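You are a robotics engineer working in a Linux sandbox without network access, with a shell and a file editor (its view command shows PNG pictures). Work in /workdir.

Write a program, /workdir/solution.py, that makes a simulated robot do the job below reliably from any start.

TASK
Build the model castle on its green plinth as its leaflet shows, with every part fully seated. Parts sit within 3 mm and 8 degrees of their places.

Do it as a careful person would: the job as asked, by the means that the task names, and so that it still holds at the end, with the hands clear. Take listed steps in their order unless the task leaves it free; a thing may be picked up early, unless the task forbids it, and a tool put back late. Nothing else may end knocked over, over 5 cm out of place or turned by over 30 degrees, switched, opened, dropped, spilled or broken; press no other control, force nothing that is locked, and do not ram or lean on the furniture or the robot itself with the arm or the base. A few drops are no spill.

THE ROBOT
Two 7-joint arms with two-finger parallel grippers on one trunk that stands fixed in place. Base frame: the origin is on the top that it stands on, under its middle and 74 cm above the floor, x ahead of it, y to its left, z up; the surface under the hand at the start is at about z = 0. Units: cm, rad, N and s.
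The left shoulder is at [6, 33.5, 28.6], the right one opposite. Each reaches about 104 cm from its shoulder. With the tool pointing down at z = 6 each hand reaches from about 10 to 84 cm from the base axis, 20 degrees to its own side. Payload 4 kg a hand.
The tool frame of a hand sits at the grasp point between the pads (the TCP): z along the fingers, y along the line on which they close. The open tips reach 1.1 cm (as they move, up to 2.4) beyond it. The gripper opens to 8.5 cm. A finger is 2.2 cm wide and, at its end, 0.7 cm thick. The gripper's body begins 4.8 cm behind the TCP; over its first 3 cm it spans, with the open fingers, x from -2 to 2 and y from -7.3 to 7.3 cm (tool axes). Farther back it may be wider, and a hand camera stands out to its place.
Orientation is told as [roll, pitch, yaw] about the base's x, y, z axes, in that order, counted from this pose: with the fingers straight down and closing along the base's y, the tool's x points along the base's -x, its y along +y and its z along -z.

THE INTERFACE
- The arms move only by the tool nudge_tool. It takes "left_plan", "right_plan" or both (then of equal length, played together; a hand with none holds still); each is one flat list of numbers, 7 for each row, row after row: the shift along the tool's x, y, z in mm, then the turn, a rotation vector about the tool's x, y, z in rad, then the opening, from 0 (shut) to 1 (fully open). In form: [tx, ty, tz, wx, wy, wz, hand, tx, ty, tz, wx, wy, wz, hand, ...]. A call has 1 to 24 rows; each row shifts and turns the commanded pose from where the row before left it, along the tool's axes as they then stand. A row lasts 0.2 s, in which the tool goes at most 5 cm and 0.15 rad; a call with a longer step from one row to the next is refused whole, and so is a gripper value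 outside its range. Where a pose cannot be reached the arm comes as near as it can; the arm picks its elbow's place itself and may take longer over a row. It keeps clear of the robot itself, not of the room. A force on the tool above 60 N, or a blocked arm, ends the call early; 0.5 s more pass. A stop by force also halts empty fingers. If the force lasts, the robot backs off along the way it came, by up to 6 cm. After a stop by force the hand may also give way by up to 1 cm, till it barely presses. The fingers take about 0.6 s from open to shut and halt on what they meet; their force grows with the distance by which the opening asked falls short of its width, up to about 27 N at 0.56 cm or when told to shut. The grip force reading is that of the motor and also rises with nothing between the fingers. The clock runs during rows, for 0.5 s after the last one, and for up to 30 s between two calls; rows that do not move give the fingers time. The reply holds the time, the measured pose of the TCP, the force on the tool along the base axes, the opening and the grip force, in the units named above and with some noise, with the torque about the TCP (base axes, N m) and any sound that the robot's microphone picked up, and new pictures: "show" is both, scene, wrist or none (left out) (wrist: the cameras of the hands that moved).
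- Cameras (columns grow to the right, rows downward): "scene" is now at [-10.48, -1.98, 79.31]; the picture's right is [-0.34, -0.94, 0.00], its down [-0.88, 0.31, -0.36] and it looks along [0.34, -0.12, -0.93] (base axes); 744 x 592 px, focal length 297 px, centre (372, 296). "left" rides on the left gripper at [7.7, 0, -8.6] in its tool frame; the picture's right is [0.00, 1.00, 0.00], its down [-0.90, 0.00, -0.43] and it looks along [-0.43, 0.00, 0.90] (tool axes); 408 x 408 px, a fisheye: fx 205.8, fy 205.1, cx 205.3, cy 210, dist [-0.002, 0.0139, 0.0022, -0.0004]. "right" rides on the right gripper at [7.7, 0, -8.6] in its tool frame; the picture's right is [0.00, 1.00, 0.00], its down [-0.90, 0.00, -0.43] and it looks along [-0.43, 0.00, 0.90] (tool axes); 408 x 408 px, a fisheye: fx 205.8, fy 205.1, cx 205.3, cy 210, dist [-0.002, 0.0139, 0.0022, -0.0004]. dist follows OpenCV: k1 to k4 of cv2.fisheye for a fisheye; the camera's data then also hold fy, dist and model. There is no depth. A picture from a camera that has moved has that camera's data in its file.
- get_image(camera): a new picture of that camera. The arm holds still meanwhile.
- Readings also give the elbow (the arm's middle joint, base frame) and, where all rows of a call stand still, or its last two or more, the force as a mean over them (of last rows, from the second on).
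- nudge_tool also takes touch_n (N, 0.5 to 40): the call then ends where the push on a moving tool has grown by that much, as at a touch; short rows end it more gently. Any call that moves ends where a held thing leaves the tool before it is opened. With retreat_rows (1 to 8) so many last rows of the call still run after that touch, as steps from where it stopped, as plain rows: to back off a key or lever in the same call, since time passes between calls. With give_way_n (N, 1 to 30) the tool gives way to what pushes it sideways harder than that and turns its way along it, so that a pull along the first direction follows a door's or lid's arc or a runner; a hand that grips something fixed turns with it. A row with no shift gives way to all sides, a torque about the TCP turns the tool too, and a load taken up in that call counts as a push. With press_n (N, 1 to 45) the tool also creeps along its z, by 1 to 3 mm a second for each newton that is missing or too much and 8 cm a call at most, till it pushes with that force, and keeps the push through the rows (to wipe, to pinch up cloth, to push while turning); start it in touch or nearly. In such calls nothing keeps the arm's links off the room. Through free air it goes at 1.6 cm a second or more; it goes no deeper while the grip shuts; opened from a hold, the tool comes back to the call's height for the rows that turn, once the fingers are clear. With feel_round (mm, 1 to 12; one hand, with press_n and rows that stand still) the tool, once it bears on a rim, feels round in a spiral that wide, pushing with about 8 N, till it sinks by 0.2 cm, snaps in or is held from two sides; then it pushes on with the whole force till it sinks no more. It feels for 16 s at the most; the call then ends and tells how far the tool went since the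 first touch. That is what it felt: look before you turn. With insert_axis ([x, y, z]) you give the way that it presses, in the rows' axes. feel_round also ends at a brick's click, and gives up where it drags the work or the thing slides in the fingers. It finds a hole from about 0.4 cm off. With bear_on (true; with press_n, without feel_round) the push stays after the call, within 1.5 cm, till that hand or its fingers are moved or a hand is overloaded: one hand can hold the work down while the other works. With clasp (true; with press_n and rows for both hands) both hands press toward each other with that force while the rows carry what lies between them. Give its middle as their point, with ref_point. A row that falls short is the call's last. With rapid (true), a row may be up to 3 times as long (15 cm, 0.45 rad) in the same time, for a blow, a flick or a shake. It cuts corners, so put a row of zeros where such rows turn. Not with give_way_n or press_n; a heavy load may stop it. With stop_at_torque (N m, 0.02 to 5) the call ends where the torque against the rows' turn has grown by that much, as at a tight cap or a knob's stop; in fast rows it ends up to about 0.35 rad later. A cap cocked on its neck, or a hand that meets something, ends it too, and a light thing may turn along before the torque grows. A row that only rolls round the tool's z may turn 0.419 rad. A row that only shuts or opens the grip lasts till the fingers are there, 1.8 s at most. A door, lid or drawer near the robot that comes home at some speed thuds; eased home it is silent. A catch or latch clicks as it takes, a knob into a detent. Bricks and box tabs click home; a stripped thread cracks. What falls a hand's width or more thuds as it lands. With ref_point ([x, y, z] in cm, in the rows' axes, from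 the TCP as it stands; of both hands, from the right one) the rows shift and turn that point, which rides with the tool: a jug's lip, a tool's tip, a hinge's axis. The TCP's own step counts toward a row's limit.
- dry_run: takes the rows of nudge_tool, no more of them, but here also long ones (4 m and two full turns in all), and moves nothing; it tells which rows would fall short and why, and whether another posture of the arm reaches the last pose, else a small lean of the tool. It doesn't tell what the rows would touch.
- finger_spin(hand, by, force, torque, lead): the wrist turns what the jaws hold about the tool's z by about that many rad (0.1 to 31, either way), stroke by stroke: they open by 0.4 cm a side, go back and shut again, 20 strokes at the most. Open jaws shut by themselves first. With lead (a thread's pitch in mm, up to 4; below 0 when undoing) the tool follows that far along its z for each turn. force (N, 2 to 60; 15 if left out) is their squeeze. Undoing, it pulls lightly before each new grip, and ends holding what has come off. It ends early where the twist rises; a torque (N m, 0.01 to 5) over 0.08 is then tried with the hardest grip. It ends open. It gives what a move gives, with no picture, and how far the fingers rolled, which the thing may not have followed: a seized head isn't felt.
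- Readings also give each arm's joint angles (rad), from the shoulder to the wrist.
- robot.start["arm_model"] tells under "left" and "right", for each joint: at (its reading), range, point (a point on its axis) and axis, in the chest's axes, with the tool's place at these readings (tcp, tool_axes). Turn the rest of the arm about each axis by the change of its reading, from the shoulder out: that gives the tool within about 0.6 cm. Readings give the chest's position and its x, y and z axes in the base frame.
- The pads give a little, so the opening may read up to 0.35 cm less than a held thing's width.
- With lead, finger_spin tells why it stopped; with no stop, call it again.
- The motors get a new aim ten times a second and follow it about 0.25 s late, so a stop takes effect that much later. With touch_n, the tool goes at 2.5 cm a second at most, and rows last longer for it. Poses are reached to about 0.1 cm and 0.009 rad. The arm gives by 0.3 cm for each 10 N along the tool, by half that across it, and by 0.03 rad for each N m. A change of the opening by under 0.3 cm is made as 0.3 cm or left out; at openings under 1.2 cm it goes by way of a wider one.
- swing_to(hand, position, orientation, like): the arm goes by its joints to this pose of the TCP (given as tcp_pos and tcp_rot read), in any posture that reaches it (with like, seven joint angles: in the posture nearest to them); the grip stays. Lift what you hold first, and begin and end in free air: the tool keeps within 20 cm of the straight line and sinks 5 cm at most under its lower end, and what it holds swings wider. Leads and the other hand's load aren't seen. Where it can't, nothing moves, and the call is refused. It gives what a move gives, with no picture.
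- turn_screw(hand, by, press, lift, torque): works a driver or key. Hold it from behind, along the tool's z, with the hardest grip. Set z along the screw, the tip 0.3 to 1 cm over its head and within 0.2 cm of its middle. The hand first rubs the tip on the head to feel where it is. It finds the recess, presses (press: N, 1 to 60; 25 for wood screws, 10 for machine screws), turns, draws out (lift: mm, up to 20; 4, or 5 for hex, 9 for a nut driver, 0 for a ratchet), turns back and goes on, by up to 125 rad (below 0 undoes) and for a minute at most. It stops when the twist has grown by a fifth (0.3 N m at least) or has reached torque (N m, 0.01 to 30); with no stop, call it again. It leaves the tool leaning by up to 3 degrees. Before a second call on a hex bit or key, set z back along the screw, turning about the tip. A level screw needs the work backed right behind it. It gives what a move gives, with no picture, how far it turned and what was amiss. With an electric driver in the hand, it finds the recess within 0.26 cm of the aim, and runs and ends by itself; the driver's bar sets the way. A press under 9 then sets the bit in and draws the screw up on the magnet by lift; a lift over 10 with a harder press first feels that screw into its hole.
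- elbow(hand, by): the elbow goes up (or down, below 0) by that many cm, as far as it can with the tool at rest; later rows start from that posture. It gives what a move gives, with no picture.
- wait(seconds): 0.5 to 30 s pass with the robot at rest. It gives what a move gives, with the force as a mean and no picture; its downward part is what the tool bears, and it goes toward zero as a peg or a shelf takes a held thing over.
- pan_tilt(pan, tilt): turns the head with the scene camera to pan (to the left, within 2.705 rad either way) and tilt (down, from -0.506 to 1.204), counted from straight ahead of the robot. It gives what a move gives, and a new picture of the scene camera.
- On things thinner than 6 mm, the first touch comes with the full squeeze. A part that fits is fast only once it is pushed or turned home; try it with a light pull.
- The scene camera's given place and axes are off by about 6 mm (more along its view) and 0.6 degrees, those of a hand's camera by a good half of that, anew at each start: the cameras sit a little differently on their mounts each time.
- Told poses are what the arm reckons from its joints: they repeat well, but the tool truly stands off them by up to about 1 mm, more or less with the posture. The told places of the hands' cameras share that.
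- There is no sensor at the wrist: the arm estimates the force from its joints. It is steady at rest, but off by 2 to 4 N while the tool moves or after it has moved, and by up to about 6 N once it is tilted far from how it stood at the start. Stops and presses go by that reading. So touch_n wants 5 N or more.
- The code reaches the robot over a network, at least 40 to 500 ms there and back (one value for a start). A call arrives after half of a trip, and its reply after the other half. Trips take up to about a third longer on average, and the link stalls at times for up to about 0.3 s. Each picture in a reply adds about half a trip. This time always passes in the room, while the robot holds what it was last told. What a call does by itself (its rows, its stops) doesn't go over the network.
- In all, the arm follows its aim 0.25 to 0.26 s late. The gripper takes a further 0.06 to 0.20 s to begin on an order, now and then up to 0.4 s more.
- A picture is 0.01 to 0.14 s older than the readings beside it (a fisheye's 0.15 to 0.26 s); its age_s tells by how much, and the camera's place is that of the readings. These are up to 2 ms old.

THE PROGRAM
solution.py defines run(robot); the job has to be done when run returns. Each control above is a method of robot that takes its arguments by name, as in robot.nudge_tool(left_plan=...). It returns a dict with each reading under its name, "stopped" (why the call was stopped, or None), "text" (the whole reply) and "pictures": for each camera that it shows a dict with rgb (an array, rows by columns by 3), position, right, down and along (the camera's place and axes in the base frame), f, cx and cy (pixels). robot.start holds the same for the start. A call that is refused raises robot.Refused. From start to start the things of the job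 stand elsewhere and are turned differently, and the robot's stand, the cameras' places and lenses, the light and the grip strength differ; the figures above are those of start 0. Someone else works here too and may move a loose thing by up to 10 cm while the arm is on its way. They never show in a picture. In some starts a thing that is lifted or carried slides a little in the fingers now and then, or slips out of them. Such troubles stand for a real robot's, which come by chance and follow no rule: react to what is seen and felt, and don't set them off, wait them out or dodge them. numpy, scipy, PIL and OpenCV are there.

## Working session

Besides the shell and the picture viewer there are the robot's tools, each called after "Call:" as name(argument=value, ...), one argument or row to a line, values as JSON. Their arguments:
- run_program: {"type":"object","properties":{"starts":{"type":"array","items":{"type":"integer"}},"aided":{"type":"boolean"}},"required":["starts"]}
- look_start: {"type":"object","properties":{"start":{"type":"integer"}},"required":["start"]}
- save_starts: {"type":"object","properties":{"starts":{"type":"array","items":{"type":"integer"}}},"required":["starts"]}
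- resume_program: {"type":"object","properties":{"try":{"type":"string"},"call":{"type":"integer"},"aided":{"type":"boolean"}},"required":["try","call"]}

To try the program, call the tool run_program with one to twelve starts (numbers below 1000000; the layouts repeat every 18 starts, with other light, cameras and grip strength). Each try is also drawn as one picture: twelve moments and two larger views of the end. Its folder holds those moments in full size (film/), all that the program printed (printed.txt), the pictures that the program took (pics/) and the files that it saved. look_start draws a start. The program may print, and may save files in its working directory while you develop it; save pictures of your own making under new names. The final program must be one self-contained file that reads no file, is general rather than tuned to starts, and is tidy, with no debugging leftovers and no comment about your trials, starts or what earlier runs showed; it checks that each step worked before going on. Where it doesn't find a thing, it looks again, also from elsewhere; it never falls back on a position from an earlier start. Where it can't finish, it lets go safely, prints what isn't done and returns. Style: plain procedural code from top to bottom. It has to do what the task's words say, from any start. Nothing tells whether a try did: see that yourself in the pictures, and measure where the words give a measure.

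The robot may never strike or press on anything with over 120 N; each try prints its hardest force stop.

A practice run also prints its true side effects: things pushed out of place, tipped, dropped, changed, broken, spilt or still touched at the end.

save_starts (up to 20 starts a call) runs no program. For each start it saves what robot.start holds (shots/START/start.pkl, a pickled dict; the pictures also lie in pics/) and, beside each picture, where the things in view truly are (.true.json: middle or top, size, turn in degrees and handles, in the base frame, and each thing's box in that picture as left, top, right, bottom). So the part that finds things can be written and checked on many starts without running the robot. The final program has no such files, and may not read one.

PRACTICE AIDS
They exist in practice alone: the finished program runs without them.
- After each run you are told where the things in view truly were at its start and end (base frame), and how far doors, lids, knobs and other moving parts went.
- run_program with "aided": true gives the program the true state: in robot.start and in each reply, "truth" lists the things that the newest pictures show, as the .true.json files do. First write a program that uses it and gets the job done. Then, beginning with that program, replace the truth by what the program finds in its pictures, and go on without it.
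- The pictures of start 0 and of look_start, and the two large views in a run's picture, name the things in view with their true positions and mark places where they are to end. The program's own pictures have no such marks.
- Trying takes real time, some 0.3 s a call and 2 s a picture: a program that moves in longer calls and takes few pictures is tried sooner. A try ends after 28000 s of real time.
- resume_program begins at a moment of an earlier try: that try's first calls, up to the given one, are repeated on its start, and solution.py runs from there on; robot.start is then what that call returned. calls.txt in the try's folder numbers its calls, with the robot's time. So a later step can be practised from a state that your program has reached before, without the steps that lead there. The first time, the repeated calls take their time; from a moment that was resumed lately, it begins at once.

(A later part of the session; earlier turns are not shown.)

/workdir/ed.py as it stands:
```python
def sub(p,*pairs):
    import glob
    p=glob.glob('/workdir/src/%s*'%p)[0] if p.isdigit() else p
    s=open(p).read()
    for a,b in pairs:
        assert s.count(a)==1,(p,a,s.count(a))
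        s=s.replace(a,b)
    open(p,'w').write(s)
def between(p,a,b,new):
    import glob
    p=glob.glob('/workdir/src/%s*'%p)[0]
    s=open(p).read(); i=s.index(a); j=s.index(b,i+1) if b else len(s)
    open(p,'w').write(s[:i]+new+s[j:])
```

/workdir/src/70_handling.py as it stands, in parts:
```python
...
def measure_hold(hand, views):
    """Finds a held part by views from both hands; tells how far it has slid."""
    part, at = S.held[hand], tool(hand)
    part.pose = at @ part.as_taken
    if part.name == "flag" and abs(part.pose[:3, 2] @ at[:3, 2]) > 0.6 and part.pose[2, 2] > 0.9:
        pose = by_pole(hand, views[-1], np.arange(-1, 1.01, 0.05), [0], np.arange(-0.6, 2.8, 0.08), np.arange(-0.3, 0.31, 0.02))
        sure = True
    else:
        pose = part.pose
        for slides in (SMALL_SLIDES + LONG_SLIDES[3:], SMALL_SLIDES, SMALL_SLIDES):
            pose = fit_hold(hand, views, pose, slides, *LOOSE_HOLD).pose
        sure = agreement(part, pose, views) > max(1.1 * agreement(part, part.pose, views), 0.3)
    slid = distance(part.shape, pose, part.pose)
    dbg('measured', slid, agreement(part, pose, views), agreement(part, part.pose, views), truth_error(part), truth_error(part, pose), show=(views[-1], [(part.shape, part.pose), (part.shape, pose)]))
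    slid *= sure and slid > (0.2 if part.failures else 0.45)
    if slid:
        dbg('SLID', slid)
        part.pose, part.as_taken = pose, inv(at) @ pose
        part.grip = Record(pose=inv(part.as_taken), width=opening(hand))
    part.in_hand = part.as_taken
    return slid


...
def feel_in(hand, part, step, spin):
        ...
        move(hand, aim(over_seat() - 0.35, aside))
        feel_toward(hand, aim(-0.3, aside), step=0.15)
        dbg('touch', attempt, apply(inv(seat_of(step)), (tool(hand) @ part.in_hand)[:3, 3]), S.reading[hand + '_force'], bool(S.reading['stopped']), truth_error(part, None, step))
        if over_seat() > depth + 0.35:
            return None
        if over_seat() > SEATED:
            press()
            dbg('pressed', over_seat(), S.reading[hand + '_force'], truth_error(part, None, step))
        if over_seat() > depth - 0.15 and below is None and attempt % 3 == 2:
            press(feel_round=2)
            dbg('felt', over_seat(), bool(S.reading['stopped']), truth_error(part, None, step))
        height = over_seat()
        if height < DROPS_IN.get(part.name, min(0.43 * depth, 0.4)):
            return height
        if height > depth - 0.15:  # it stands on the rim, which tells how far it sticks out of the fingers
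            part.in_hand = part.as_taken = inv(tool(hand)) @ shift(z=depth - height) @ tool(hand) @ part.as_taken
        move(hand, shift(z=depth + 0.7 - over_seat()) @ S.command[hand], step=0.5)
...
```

```bash
cd /workdir; python3 - <<'EOF'
from ed import *
sub('70',("""    slid *= sure and slid > (0.2 if part.failures else 0.45)
""","""    doubtful = 0.58 if part.name in HOLDERS else 0.45  # thin parts are measured less well
    slid *= sure and slid > (0.2 if part.failures else doubtful)
"""),
("and below is None and attempt % 3 == 2:","and below is None and part.failures and attempt % 3 == 2:"))
EOF
for d in runs/031*; do echo ${d:14} $(grep "| pennant" $d/dbg.txt | sed 's/.*pennant \(\S*\) .*yaw\(\S*\) .*/\1(\2)/'); done; awk '/STEP 14/{f=1} f' runs/031_start224/dbg.txt | grep -v "elbow\|plinth\|base\|recheck\|seat [0-9] \|seat 1[0-3]" | cut -c1-140 | head -60
```

```text
222 -0.95(+3)
223 1.49(-1)
224 6.67(-6) -1.68(+4) -7.45(+8) -1.67(+2)
225 6.17(-6) 2.94(-1)
226 1.14(-2)
227 3.16(-1)
228
229 8.06(-7) -0.04(+2)
 668 2302 | STEP 14 flag
 678 2325 | inspected flag 3 0.82 0.39 [-0.032 0.014 -0.044] T[-0.08 0.03 -0.07] yaw-2 tilt 2/2
 678 2325 | pick right place 0.50 0.28 0.60 0.00 0.04
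 682 2334 | before grip 0.45 1.37 [-0.004 -0.055 0.000] T[-0.08 -0.03 -0.07] yaw-2 tilt 2/2 <ov72>
 685 2340 | closed 0.06 False 0.49 0.50 (1.40 -0.60 -1.90)
 686 2344 | action place
 688 2349 | hold flag [0.02 -0.12 0.00] T[-0.07 0.02 -0.08] yaw-0 tilt 0/0 <ov73>
 691 2369 | measured 0.52 0.45 0.42 T[-0.04 -0.02 -0.05] yaw-0 tilt 0/0 T[-0.05 0.25 0.27] yaw-0 tilt 2/0 <ov74>
 691 2369 | SLID 0.52
 691 2369 | aside True 0
 691 2369 | TROUBLE the flag has slid in the right hand
 691 2370 | action place
 694 2373 | hold flag [-0.18 -0.06 0.00] T[-0.04 0.15 0.18] yaw+0 tilt 0/2 <ov75>
 697 2393 | measured 0.12 0.44 0.42 T[-0.05 0.31 0.26] yaw+0 tilt 0/2 T[-0.05 0.36 0.23] yaw+0 tilt 1/2 <ov76>
 697 2393 | aside True 0
 700 2397 | hold flag [-0.20 -0.08 0.00] T[-0.06 0.06 0.16] yaw+0 tilt 0/2 <ov77>
 702 2403 | touch 0 [-0.01 -0.08 1.75] (0.80 -0.50 -1.10) True T[0.01 0.09 -1.54] yaw-0 tilt 0/3
 703 2406 | pressed 1.72 (-0.60 -2.30 12.20) T[-0.09 -0.11 -1.54] yaw-1 tilt 0/5
 705 2410 | hold flag [-0.36 -0.04 -0.00] T[-0.11 -0.02 -0.03] yaw-1 tilt 0/4 <ov78>
 707 2418 | touch 1 [0.01 0.04 1.45] (1.70 0.40 -1.50) True T[-0.15 0.05 -1.64] yaw-2 tilt 0/8
 708 2422 | pressed 1.39 (0.80 1.10 12.20) T[-0.15 -0.15 -1.64] yaw-5 tilt 0/11
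 710 2426 | hold flag [-0.66 -0.08 -0.00] T[-0.18 -0.30 -0.13] yaw-5 tilt 0/11 <ov79>
 712 2433 | touch 2 [-0.10 -0.10 0.86] (0.70 -0.60 -0.70) True T[-0.03 -0.42 -1.04] yaw-5 tilt 0/13
 713 2437 | pressed 0.83 (-0.90 -2.20 12.30) T[-0.13 -0.42 -1.04] yaw-5 tilt 0/13
 715 2442 | hold flag [-0.14 -0.08 -0.00] T[-0.18 0.25 -0.20] yaw-5 tilt 0/13 <ov80>
 717 2450 | touch 3 [-0.04 0.01 0.92] (2.10 0.60 -1.00) True T[-0.17 0.24 -1.04] yaw-6 tilt 0/10
 718 2454 | pressed 0.74 (1.50 3.00 10.80) T[-0.27 -0.06 -0.84] yaw-6 tilt 0/10
 720 2461 | TROUBLE the flag does not go in
 720 2461 | action place
 722 2463 | hold flag [-0.54 -0.10 0.00] T[-0.16 -0.23 -0.06] yaw-5 tilt 0/9 <ov81>
 725 2481 | measured 0.40 0.30 0.18 T[-0.07 0.30 -0.08] yaw-5 tilt 0/9 T[-0.07 0.16 0.18] yaw-5 tilt 5/9 <ov82>
 725 2481 | SLID 0.40
 725 2481 | aside True 0
 728 2486 | hold flag [-0.22 -0.06 0.00] T[-0.14 -0.01 0.18] yaw-5 tilt 0/5 <ov83>
 730 2497 | touch 0 [-0.09 -0.03 0.33] (1.00 -1.50 -1.50) True T[-0.18 -0.07 -0.15] yaw-6 tilt 0/4
 731 2501 | pressed 0.32 (-0.20 -4.10 12.60) T[-0.18 -0.17 -0.15] yaw-6 tilt 0/4
 734 2507 | pennant 6.67 T[-0.18 0.23 -0.05] yaw-6 tilt 0/3
 734 2507 | TROUBLE the pennant points askew
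 746 2536 | inspected flag 3 0.92 0.52 [0.08 -0.14 -0.34] T[0.01 0.07 0.06] yaw+1 tilt 3/3
 746 2536 | pick left place 0.50 0.23 0.60 0.00 0.05
 750 2545 | before grip 0.38 1.34 [-0.07 -0.00 -0.00] T[-0.07 0.07 0.06] yaw-1 tilt 3/3 <ov84>
 753 2550 | closed 0.10 False 0.49 0.50 (0.60 -1.60 1.20)
 754 2553 | action place
 757 2557 | hold flag [-0.000 -0.020 -0.000] T[0.09 0.11 0.07] yaw+3 tilt 0/1 <ov85>
 762 2580 | measured 0.19 0.28 0.26 T[0.10 0.12 0.05] yaw+3 tilt 0/1 T[0.10 0.20 0.05] yaw+3 tilt 2/1 <ov86>
 762 2580 | aside True 0
 765 2584 | hold flag [-0.000 0.020 -0.000] T[0.12 0.08 0.08] yaw+3 tilt 0/1 <ov87>
 767 2591 | touch 0 [0.04 0.03 0.13] (-0.70 -1.10 2.10) True T[0.05 0.09 -0.05] yaw+3 tilt 0/1
 770 2594 | pennant -1.68 T[0.15 0.19 -0.05] yaw+4 tilt 0/4
 770 2594 | seat 14 1 0.33 0.40 0.47 0.87 1.20 0.03 T[0.15 0.19 -0.05] yaw+4 tilt 0/4 <ov88>
 781 2615 | seat 14 4 0.43 0.56 0.23 0.45 1.22 0.01 T[0.11 0.20 -0.07] yaw+4 tilt 0/4 <ov89>
 781 2615 | UNSEATED 14
 792 2641 | inspected flag 3 0.82 0.42 [0.04 0.16 -0.12] T[0.12 0.15 -0.12] yaw-1 tilt 4/4
 792 2641 | pick left place 0.50 0.23 0.60 0.00 0.08
 796 2651 | before grip 0.38 1.33 [-0.04 -0.12 0.00] T[0.08 0.02 -0.12] yaw-2 tilt 4/4 <ov90>
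 799 2655 | closed 0.09 False 0.49 0.50 (-0.70 -0.10 1.60)
 800 2658 | action place
 802 2660 | hold flag [-0.08 0.02 -0.00] T[0.04 -0.08 -0.14] yaw+3 tilt 0/0 <ov91>
 807 2682 | measured 0.30 0.24 0.24 T[0.10 0.02 -0.17] yaw+4 tilt 0/0 T[0.10 0.12 0.11] yaw+4 tilt 0/0 <ov92>
 807 2682 | aside True 0
```

```bash
cd /workdir && cat solution.py && cat scen.json && wc -l src/*.py && ls runs | tail -20
```

```text
import sys; sys.path.insert(0,'/workdir')
from devrun import run
{}
    90 src/00_head.py
   184 src/10_shapes.py
   205 src/20_edges.py
   354 src/30_finding.py
   408 src/40_arm.py
   110 src/50_looking.py
   294 src/60_planning.py
   584 src/70_handling.py
   155 src/90_main.py
  2384 total
028_start41
028_start43
028_start45
028_start46
028_start57
029_start216
029_start217
029_start218
029_start219
029_start220
029_start221
030_start40
031_start222
031_start223
031_start224
031_start225
031_start226
031_start227
031_start228
031_start229
```

Call:
run_program(
  starts=[230,231,232,233,246,237],
  aided=true,
)

```text
start 230: the program ran to its end; ended at 1417 s after 616 calls; force stops 0; side effects: none; picture: runs/032_start230/film.png
truly, at the start (base frame, cm): long castle wall middle [45.6, -3.1, 3.2], turned -83.0 degrees; short castle wall middle [27.8, -21.7, 3.2], turned 11.0 degrees; short castle wall middle [14.6, -31.3, 0.6], turned 54.0 degrees; castle gate middle [41.0, 23.0, 4.2], turned -90.0 degrees; portcullis middle [32.5, -18.5, 4.6], turned -90.0 degrees; gatehouse top middle [38.7, 35.3, 2.5], turned -2.0 degrees; grey tower foot middle [25.6, 17.9, 3.1], turned 16.0 degrees; white turret middle [18.8, 27.8, 3.1], turned -55.0 degrees; blue turret roof middle [48.9, 30.2, 3.0], turned 35.0 degrees; grey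 tower foot middle [34.8, 20.6, 3.1], turned 30.0 degrees; white turret middle [26.9, 27.1, 3.1], turned 15.0 degrees; blue turret roof middle [43.5, 41.3, 2.6], turned -107.0 degrees; castle keep middle [42.7, -25.9, 5.0], turned -106.0 degrees; keep battlement middle [19.8, -22.9, 2.3], turned 174.0 degrees; red flag middle [41.5, -33.5, 3.5], turned -90.0 degrees; castle leaflet middle [61.7, 1.8, 13.3], turned -91.0 degrees
truly, at the end (base frame, cm): long castle wall middle [35.6, 1.5, 3.9], turned 90.0 degrees; short castle wall middle [32.1, 9.5, 3.9], turned 0.0 degrees; short castle wall middle [32.1, -6.5, 3.9], turned 180.0 degrees; castle gate middle [26.9, 1.5, 4.9], turned -90.0 degrees; portcullis middle [26.8, 1.6, 5.3], turned 90.0 degrees; gatehouse top middle [26.9, 1.5, 8.4], turned 90.0 degrees; grey tower foot middle [26.9, -6.6, 4.4], turned -7.0 degrees; white turret middle [26.9, -6.6, 8.0], turned 177.0 degrees; blue turret roof middle [27.0, 9.5, 11.5], turned 155.0 degrees; grey tower foot middle [26.9, 9.5, 4.4], turned 176.0 degrees; white turret middle [27.0, 9.5, 8.0], turned -75.0 degrees; blue turret roof middle [26.9, -6.6, 11.5], turned 98.0 degrees; castle keep middle [31.7, 1.5, 5.7], turned 90.0 degrees; keep battlement middle [31.8, 1.5, 10.4], turned 180.0 degrees; red flag middle [31.7, 0.4, 12.9], turned -94.0 degrees
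flag: the pennant points askew
The castle is built.
built 15 calls 616 real 1676

start 231: the program ran to its end; ended at 1975 s after 885 calls; force stops 0; side effects: none; picture: runs/032_start231/film.png
truly, at the start (base frame, cm): long castle wall middle [42.5, -6.5, 3.2], turned -32.0 degrees; short castle wall middle [14.7, -26.6, 0.6], turned 108.0 degrees; short castle wall middle [26.3, -10.5, 3.2], turned 85.0 degrees; castle gate middle [41.0, 33.0, 4.2], turned -90.0 degrees; portcullis middle [32.5, -8.5, 4.6], turned -90.0 degrees; gatehouse top middle [48.2, 38.6, 2.5], turned -119.0 degrees; grey tower foot middle [46.8, 46.6, 3.1], turned -28.0 degrees; white turret middle [19.6, 36.5, 3.1], turned 167.0 degrees; blue turret roof middle [20.2, 45.1, 3.0], turned 23.0 degrees; grey tower foot middle [31.5, 29.5, 3.1], turned -90.0 degrees; white turret middle [35.2, 36.5, 3.1], turned -123.0 degrees; blue turret roof middle [34.8, 46.4, 3.0], turned 9.0 degrees; castle keep middle [46.7, -19.4, 5.0], turned 164.0 degrees; keep battlement middle [17.2, -10.7, 2.1], turned 60.0 degrees; red flag middle [41.5, -23.6, 3.5], turned -90.0 degrees; castle plinth middle [30.5, 11.5, 2.0], turned -90.0 degrees
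truly, at the end (base frame, cm): long castle wall middle [35.7, 11.6, 3.9], turned -90.0 degrees; short castle wall middle [32.2, 3.6, 3.9], turned -1.0 degrees; short castle wall middle [32.2, 19.5, 3.9], turned 0.0 degrees; castle gate middle [26.9, 11.6, 4.9], turned -90.0 degrees; portcullis middle [26.9, 11.6, 5.3], turned 90.0 degrees; gatehouse top middle [26.9, 11.6, 8.4], turned 90.0 degrees; grey tower foot middle [27.0, 3.6, 4.4], turned -31.0 degrees; white turret middle [27.0, 3.6, 8.0], turned 14.0 degrees; blue turret roof middle [27.0, 3.6, 11.5], turned -158.0 degrees; grey tower foot middle [26.9, 19.6, 4.4], turned 135.0 degrees; white turret middle [27.0, 19.6, 8.0], turned 146.0 degrees; blue turret roof middle [27.0, 19.6, 11.5], turned -80.0 degrees; castle keep middle [31.8, 11.6, 5.7], turned 180.0 degrees; keep battlement middle [31.9, 11.6, 10.4], turned -90.0 degrees; red flag middle [31.9, 10.6, 12.9], turned -89.0 degrees
short wall: the short wall has slipped out of the right hand
long wall: the long wall has slipped out of the right hand
long wall: the long wall has slid in the right hand
tower foot: the tower foot has slid in the left hand
turret: the right hand did not get there: no way
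flag: the flag has slipped out of the right hand
flag: the right hand did not get there: stopped in row 3 (right hand): the arm was blocked (upper arm on something outside); the commanded pose is now the measured one
flag: the pennant points askew
The castle is built.
built 15 calls 885 real 2244

start 232: the program ran to its end; ended at 2218 s after 873 calls; force stops 0; side effects: none; picture: runs/032_start232/film.png
truly, at the start (base frame, cm): long castle wall middle [46.5, 0.5, 3.2], turned 110.0 degrees; short castle wall middle [14.4, -12.4, 0.6], turned -69.0 degrees; short castle wall middle [25.8, -34.9, 3.2], turned 156.0 degrees; castle gate middle [41.0, 23.0, 4.2], turned -90.0 degrees; portcullis middle [32.5, -18.5, 4.6], turned -90.0 degrees; gatehouse top middle [21.1, 38.3, 2.5], turned 99.0 degrees; grey tower foot middle [19.3, 17.5, 3.1], turned -47.0 degrees; white turret middle [38.3, 37.9, 3.1], turned 51.0 degrees; blue turret roof middle [50.9, 27.8, 2.6], turned 148.0 degrees; grey tower foot middle [31.5, 19.5, 3.1], turned -90.0 degrees; white turret middle [25.3, 28.7, 3.1], turned -98.0 degrees; blue turret roof middle [47.0, 36.4, 3.0], turned -116.0 degrees; castle keep middle [44.4, -24.8, 5.0], turned 3.0 degrees; keep battlement middle [34.7, -32.2, 2.3], turned 88.0 degrees; red flag middle [41.5, -33.6, 3.5], turned -90.0 degrees; castle plinth middle [30.5, 1.5, 2.0], turned -90.0 degrees
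truly, at the end (base frame, cm): long castle wall middle [35.5, 1.5, 3.9], turned -90.0 degrees; short castle wall middle [32.1, -6.5, 3.9], turned -180.0 degrees; short castle wall middle [32.0, 9.5, 3.9], turned 0.0 degrees; castle gate middle [26.9, 1.5, 4.9], turned -90.0 degrees; portcullis middle [26.9, 1.6, 5.3], turned 90.0 degrees; gatehouse top middle [26.9, 1.6, 8.4], turned -90.0 degrees; grey tower foot middle [26.8, -6.5, 4.4], turned -80.0 degrees; white turret middle [26.8, 9.4, 8.0], turned -43.0 degrees; blue turret roof middle [26.8, -6.4, 11.5], turned 80.0 degrees; grey tower foot middle [26.9, 9.4, 4.4], turned -98.0 degrees; white turret middle [26.8, -6.5, 8.0], turned 171.0 degrees; blue turret roof middle [26.8, 9.4, 11.5], turned 152.0 degrees; castle keep middle [31.7, 1.5, 5.7], turned 180.0 degrees; keep battlement middle [31.7, 1.5, 10.4], turned 90.0 degrees; red flag middle [31.7, 0.5, 12.9], turned -91.0 degrees
short wall: the short wall does not go in
short wall: the short wall has slid in the left hand
short wall: the short wall has slipped out of the left hand
short wall: the short wall has slid in the right hand
long wall: the long wall has slid in the left hand
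tower foot: the tower foot has slipped out of the left hand
tower foot: the tower foot has slid in the left hand
The castle is built.
built 15 calls 873 real 2444

start 233: the program ran to its end; ended at 1392 s after 700 calls; force stops 0; side effects: none; picture: runs/032_start233/film.png
truly, at the start (base frame, cm): long castle wall middle [44.9, -10.6, 3.2], turned -66.0 degrees; short castle wall middle [37.8, -26.2, 3.2], turned -63.0 degrees; short castle wall middle [37.3, -17.2, 3.2], turned 87.0 degrees; castle gate middle [41.0, 33.0, 4.2], turned -90.0 degrees; portcullis middle [32.5, -8.5, 4.6], turned -90.0 degrees; gatehouse top middle [49.6, 41.7, 2.4], turned -178.0 degrees; grey tower foot middle [18.8, 25.5, 3.1], turned 84.0 degrees; white turret middle [23.8, 34.0, 3.1], turned -90.0 degrees; blue turret roof middle [18.5, 49.5, 2.7], turned -73.0 degrees; grey tower foot middle [46.0, 16.6, 3.1], turned -112.0 degrees; white turret middle [35.0, 37.7, 3.1], turned -7.0 degrees; blue turret roof middle [45.4, 50.6, 2.8], turned 50.0 degrees; castle keep middle [20.5, -24.8, 5.0], turned -142.0 degrees; keep battlement middle [26.6, -17.8, 2.3], turned 110.0 degrees; red flag middle [41.5, -23.6, 3.5], turned -90.0 degrees; castle plinth middle [30.5, 11.5, 2.0], turned -90.0 degrees
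truly, at the end (base frame, cm): long castle wall middle [35.5, 11.6, 3.9], turned 90.0 degrees; short castle wall middle [32.0, 3.5, 3.9], turned 180.0 degrees; short castle wall middle [32.1, 19.6, 3.9], turned 0.0 degrees; castle gate middle [26.8, 11.6, 4.9], turned 90.0 degrees; portcullis middle [26.8, 11.6, 5.3], turned 90.0 degrees; gatehouse top middle [26.8, 11.6, 8.4], turned -90.0 degrees; grey tower foot middle [26.9, 3.6, 4.4], turned -91.0 degrees; white turret middle [26.9, 19.5, 8.0], turned -176.0 degrees; blue turret roof middle [26.8, 3.5, 11.5], turned 5.0 degrees; grey tower foot middle [26.9, 19.5, 4.4], turned 143.0 degrees; white turret middle [26.8, 3.6, 8.0], turned -97.0 degrees; blue turret roof middle [27.0, 19.5, 11.5], turned -117.0 degrees; castle keep middle [31.7, 11.6, 5.7], turned -90.0 degrees; keep battlement middle [31.7, 11.5, 10.4], turned 180.0 degrees; red flag middle [31.7, 10.4, 12.9], turned -88.0 degrees
short wall: the short wall has slipped out of the right hand
gatehouse top: the gatehouse top is not where it was seen
flag: the flag has slid in the right hand
The castle is built.
built 15 calls 700 real 1656

start 246: the program ran to its end; ended at 1482 s after 594 calls; force stops 0; side effects: none; picture: runs/032_start246/film.png
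truly, at the start (base frame, cm): long castle wall middle [37.6, -17.8, 3.2], turned -107.0 degrees; short castle wall middle [15.3, -6.1, 3.2], turned 75.0 degrees; short castle wall middle [17.7, -24.1, 3.2], turned -10.0 degrees; castle gate middle [36.0, 18.0, 4.2], turned -90.0 degrees; portcullis middle [27.5, -23.5, 4.6], turned -90.0 degrees; gatehouse top middle [46.8, 24.4, 1.3], turned -104.0 degrees; grey tower foot middle [35.8, 31.7, 3.1], turned -64.0 degrees; white turret middle [13.8, 21.9, 3.1], turned -124.0 degrees; blue turret roof middle [11.7, 9.9, 2.7], turned 118.0 degrees; grey tower foot middle [43.1, 13.9, 3.1], turned -174.0 degrees; white turret middle [26.5, 22.5, 3.1], turned -90.0 degrees; blue turret roof middle [19.3, 35.6, 2.8], turned -80.0 degrees; castle keep middle [21.6, -31.6, 5.0], turned -99.0 degrees; keep battlement middle [30.7, -35.7, 2.3], turned -69.0 degrees; red flag middle [36.5, -38.6, 3.5], turned -90.0 degrees; castle leaflet middle [58.2, -6.1, 13.3], turned -88.0 degrees
truly, at the end (base frame, cm): long castle wall middle [30.7, -3.5, 3.9], turned 90.0 degrees; short castle wall middle [27.2, -11.5, 3.9], turned 0.0 degrees; short castle wall middle [27.1, 4.5, 3.9], turned 180.0 degrees; castle gate middle [22.0, -3.5, 4.9], turned -90.0 degrees; portcullis middle [22.0, -3.5, 5.3], turned 90.0 degrees; gatehouse top middle [22.0, -3.4, 8.4], turned 90.0 degrees; grey tower foot middle [22.0, -11.5, 4.4], turned 160.0 degrees; white turret middle [22.0, -11.5, 8.0], turned 132.0 degrees; blue turret roof middle [22.0, 4.6, 11.5], turned 12.0 degrees; grey tower foot middle [22.0, 4.5, 4.4], turned 161.0 degrees; white turret middle [22.0, 4.5, 8.0], turned -178.0 degrees; blue turret roof middle [21.9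, -11.5, 11.5], turned 0.0 degrees; castle keep middle [26.8, -3.5, 5.7], turned 0.0 degrees; keep battlement middle [26.8, -3.4, 10.4], turned 90.0 degrees; red flag middle [26.8, -4.5, 12.9], turned -90.0 degrees
The castle is built.
built 15 calls 594 real 1698

start 237: the program ran to its end; ended at 2978 s after 1068 calls; force stops 0; side effects: none; picture: runs/032_start237/film.png
truly, at the start (base frame, cm): long castle wall middle [51.4, -15.2, 0.6], turned -90.0 degrees; short castle wall middle [16.5, -4.2, 2.3], turned 103.0 degrees; short castle wall middle [33.9, -39.7, 0.6], turned -6.0 degrees; castle gate middle [41.0, 23.0, 4.2], turned -90.0 degrees; portcullis middle [32.5, -18.5, 4.6], turned -90.0 degrees; gatehouse top middle [50.7, 39.5, 1.3], turned 105.0 degrees; grey tower foot middle [40.8, 40.7, 2.8], turned -124.0 degrees; white turret middle [15.9, 29.0, 2.7], turned 23.0 degrees; blue turret roof middle [20.8, 39.1, 3.0], turned -54.0 degrees; grey tower foot middle [45.3, 10.3, 3.1], turned -105.0 degrees; white turret middle [18.4, 10.3, 3.1], turned -17.0 degrees; blue turret roof middle [31.5, 35.3, 3.0], turned -90.0 degrees; castle keep middle [23.3, -43.2, 2.0], turned 7.0 degrees; keep battlement middle [49.6, -31.2, 2.1], turned -157.0 degrees; red flag middle [41.5, -33.6, 3.5], turned -90.0 degrees; castle leaflet middle [63.4, 1.1, 13.3], turned -89.0 degrees
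truly, at the end (base frame, cm): long castle wall middle [35.6, 1.5, 3.9], turned -90.0 degrees; short castle wall middle [32.0, 9.5, 3.9], turned 0.0 degrees; short castle wall middle [32.1, -6.5, 3.9], turned 0.0 degrees; castle gate middle [26.9, 1.5, 4.9], turned -90.0 degrees; portcullis middle [33.0, -13.0, 3.7], turned -90.0 degrees; gatehouse top middle [50.7, 39.5, 1.3], turned 105.0 degrees; grey tower foot middle [40.8, 40.7, 2.8], turned -124.0 degrees; white turret middle [15.9, 29.0, 2.7], turned 23.0 degrees; blue turret roof middle [20.8, 39.1, 3.0], turned -54.0 degrees; grey tower foot middle [45.3, 10.3, 3.1], turned -105.0 degrees; white turret middle [18.4, 10.3, 3.1], turned -17.0 degrees; blue turret roof middle [31.5, 35.3, 3.0], turned -90.0 degrees; castle keep middle [31.7, 1.5, 5.7], turned -90.0 degrees; keep battlement middle [49.6, -31.2, 2.1], turned -157.0 degrees; red flag middle [41.5, -33.6, 3.5], turned -90.0 degrees
keep: the keep has slipped out of the right hand
keep: the keep does not go in
keep: the keep has slid in the right hand
portcullis: the right hand did not get hold of the portcullis
portcullis: the right hand did not get there: no way
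portcullis: the portcullis can't be reached
Not done: portcullis, gatehouse top, tower foot, tower foot, turret, turret, roof, roof, battlement, flag
built 5 calls 1068 real 3372
```

```bash
cd /workdir && grep -n "portcullis" runs/032_start237/dbg.txt | cut -c1-260 | head -60
```

```text
84: 279  857 | recheck portcullis 0.64 0.20 0.14 [-0.12 0.01 -0.05] T[-0.48 -5.44 0.84] yaw+0 tilt 1/78
86: 290  916 | closer portcullis 0.40 [33.05 -14.00 0.00] ((0.41 [33.91 -12.60 4.38] T[0.91 0.40 0.68] yaw-3 tilt 1/78))
87: 290  916 | search 1 ((keep 0.78 [25.21 -13.69 3.49] T[0.01 0.01 -0.01] yaw+0 tilt 90/90) (portcullis 0.41 [33.91 -12.60 4.38] T[0.91 0.40 0.68] yaw-3 tilt 1/78))
95: 324 1018 | closer portcullis 0.39 [30.99 -12.09 0.00] ((0.37 [30.51 -12.03 1.85] T[-2.49 0.97 -1.85] yaw+0 tilt 94/78))
96: 324 1018 | search 1 ((portcullis 0.37 [30.51 -12.03 1.85] T[-2.49 0.97 -1.85] yaw+0 tilt 94/78))
166: 451 1380 | STEP 5 portcullis
172: 550 1572 | closer portcullis 0.43 [32.76 -15.92 0.00] ((0.39 [32.79 -16.40 4.37] T[-0.21 -3.40 0.67] yaw-5 tilt 5/78))
173: 550 1572 | search 3 ((portcullis 0.39 [32.79 -16.40 4.37] T[-0.21 -3.40 0.67] yaw-5 tilt 5/78))
187: 659 1801 | closer portcullis 0.34 [34.81 -13.75 0.00] ((0.40 [32.79 -13.71 4.52] T[-0.21 -0.71 0.82] yaw-16 tilt 7/78))
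188: 659 1801 | search 4 ((portcullis 0.40 [32.79 -13.71 4.52] T[-0.21 -0.71 0.82] yaw-16 tilt 7/78))
191: 668 1826 | recheck portcullis 0.40 0.37 0.19 [-0.02 -0.09 0.06] T[-0.21 -0.71 0.82] yaw-16 tilt 7/78
192: 668 1831 | inspected portcullis 3 0.41 0.22 [0.31 -0.32 0.03] T[0.10 -1.02 0.85] yaw-9 tilt 0/78
197: 678 1851 | TROUBLE the right hand did not get hold of the portcullis
210: 713 1940 | closer portcullis 0.44 [32.90 -13.88 0.00] ((0.44 [32.50 -14.22 4.30] T[-0.50 -1.22 0.60] yaw-12 tilt 7/78))
211: 713 1940 | search 1 ((portcullis 0.44 [32.50 -14.22 4.30] T[-0.50 -1.22 0.60] yaw-12 tilt 7/78))
214: 736 2000 | closer portcullis 0.37 [33.11 -14.04 0.00] ()
226: 923 2368 | closer portcullis 0.37 [34.82 -13.82 0.00] ((0.36 [33.38 -9.84 5.59] T[0.38 3.16 1.89] yaw-8 tilt 2/78))
227: 923 2368 | search 4 ((portcullis 0.36 [33.38 -9.84 5.59] T[0.38 3.16 1.89] yaw-8 tilt 2/78))
233:1022 2585 | closer portcullis 0.40 [39.43 -59.35 0.00] ((0.45 [39.16 -62.03 0.30] T[6.16 -49.03 -3.40] yaw+0 tilt 90/78))
234:1022 2585 | search 5 ((portcullis 0.45 [39.16 -62.03 0.30] T[6.16 -49.03 -3.40] yaw+0 tilt 90/78))
236:1027 2611 | inspected portcullis 1 0.39 0.28 [-0.30 -0.08 -0.10] T[5.86 -49.11 -3.50] yaw-0 tilt 90/78
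242:1034 2705 | inspected portcullis 1 0.35 0.30 [-1.01 -0.05 -0.19] T[4.86 -49.16 -3.69] yaw-0 tilt 89/78
251:1052 2792 | closer portcullis 0.50 [24.27 -69.53 0.00] ((0.50 [24.38 -69.31 3.68] T[-8.62 -56.31 -0.02] yaw-27 tilt 1/78))
252:1052 2792 | search 1 ((portcullis 0.50 [24.38 -69.31 3.68] T[-8.62 -56.31 -0.02] yaw-27 tilt 1/78))
253:1052 2811 | inspected portcullis 0 0.50 0.26 [-0.09 -0.15 -0.03] T[-8.71 -56.47 -0.05] yaw-26 tilt 0/78
257:1055 2867 | inspected portcullis 0 0.47 0.26 [-0.001 -0.004 0.000] T[-8.71 -56.47 -0.05] yaw-26 tilt 0/78
260:1057 2912 | inspected portcullis 0 0.49 0.26 [-0.001 -0.004 -0.000] T[-8.71 -56.47 -0.05] yaw-26 tilt 0/78
261:1057 2916 | TROUBLE the portcullis can't be reached
262:1057 2936 | inspected portcullis 0 0.50 0.26 [-0.001 0.000 0.000] T[-8.71 -56.47 -0.05] yaw-26 tilt 0/78
265:1059 2988 | inspected portcullis 0 0.47 0.26 [-0.017 -0.039 -0.000] T[-8.73 -56.51 -0.05] yaw-26 tilt 0/78
268:1061 3034 | inspected portcullis 0 0.49 0.26 [0.016 0.036 0.000] T[-8.71 -56.48 -0.05] yaw-26 tilt 0/78
269:1061 3039 | TROUBLE the portcullis can't be reached
270:1061 3059 | inspected portcullis 0 0.49 0.26 [0.023 0.048 0.000] T[-8.69 -56.43 -0.05] yaw-26 tilt 0/78
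273:1063 3108 | inspected portcullis 0 0.47 0.26 [-0.022 -0.047 -0.000] T[-8.71 -56.48 -0.05] yaw-26 tilt 0/78
276:1065 3153 | inspected portcullis 0 0.49 0.26 [-0.008 -0.022 -0.000] T[-8.72 -56.50 -0.05] yaw-26 tilt 0/78
277:1065 3158 | TROUBLE the portcullis can't be reached
278:1065 3177 | inspected portcullis 0 0.50 0.26 [-0.004 -0.005 -0.000] T[-8.72 -56.50 -0.05] yaw-26 tilt 0/78
281:1067 3228 | inspected portcullis 0 0.51 0.27 [-0.28 -0.56 -0.00] T[-9.00 -57.06 -0.05] yaw-26 tilt 0/78
282:1067 3233 | TROUBLE the portcullis can't be reached
283:1067 3248 | inspected portcullis 0 0.50 0.26 [0.012 0.025 0.000] T[-8.99 -57.04 -0.05] yaw-26 tilt 0/78
284:1067 3253 | TROUBLE the portcullis can't be reached
285:1067 3268 | inspected portcullis 0 0.49 0.26 [0.008 0.016 -0.000] T[-8.98 -57.02 -0.05] yaw-26 tilt 0/78
286:1067 3272 | TROUBLE the portcullis can't be reached
287:1067 3287 | inspected portcullis 0 0.50 0.26 [-0.007 -0.012 0.000] T[-8.99 -57.03 -0.05] yaw-26 tilt 0/78
288:1067 3291 | TROUBLE the portcullis can't be reached
289:1067 3306 | inspected portcullis 0 0.50 0.26 [0.004 0.008 -0.000] T[-8.98 -57.02 -0.05] yaw-26 tilt 0/78
290:1067 3311 | TROUBLE the portcullis can't be reached
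291:1067 3327 | inspected portcullis 0 0.50 0.26 [-0.03 -0.06 -0.00] T[-9.02 -57.09 -0.05] yaw-26 tilt 0/78
292:1067 3331 | TROUBLE the portcullis can't be reached
293:1067 3347 | inspected portcullis 0 0.49 0.26 [0.016 0.029 0.000] T[-9.00 -57.06 -0.05] yaw-26 tilt 0/78
294:1067 3351 | TROUBLE the portcullis can't be reached
```

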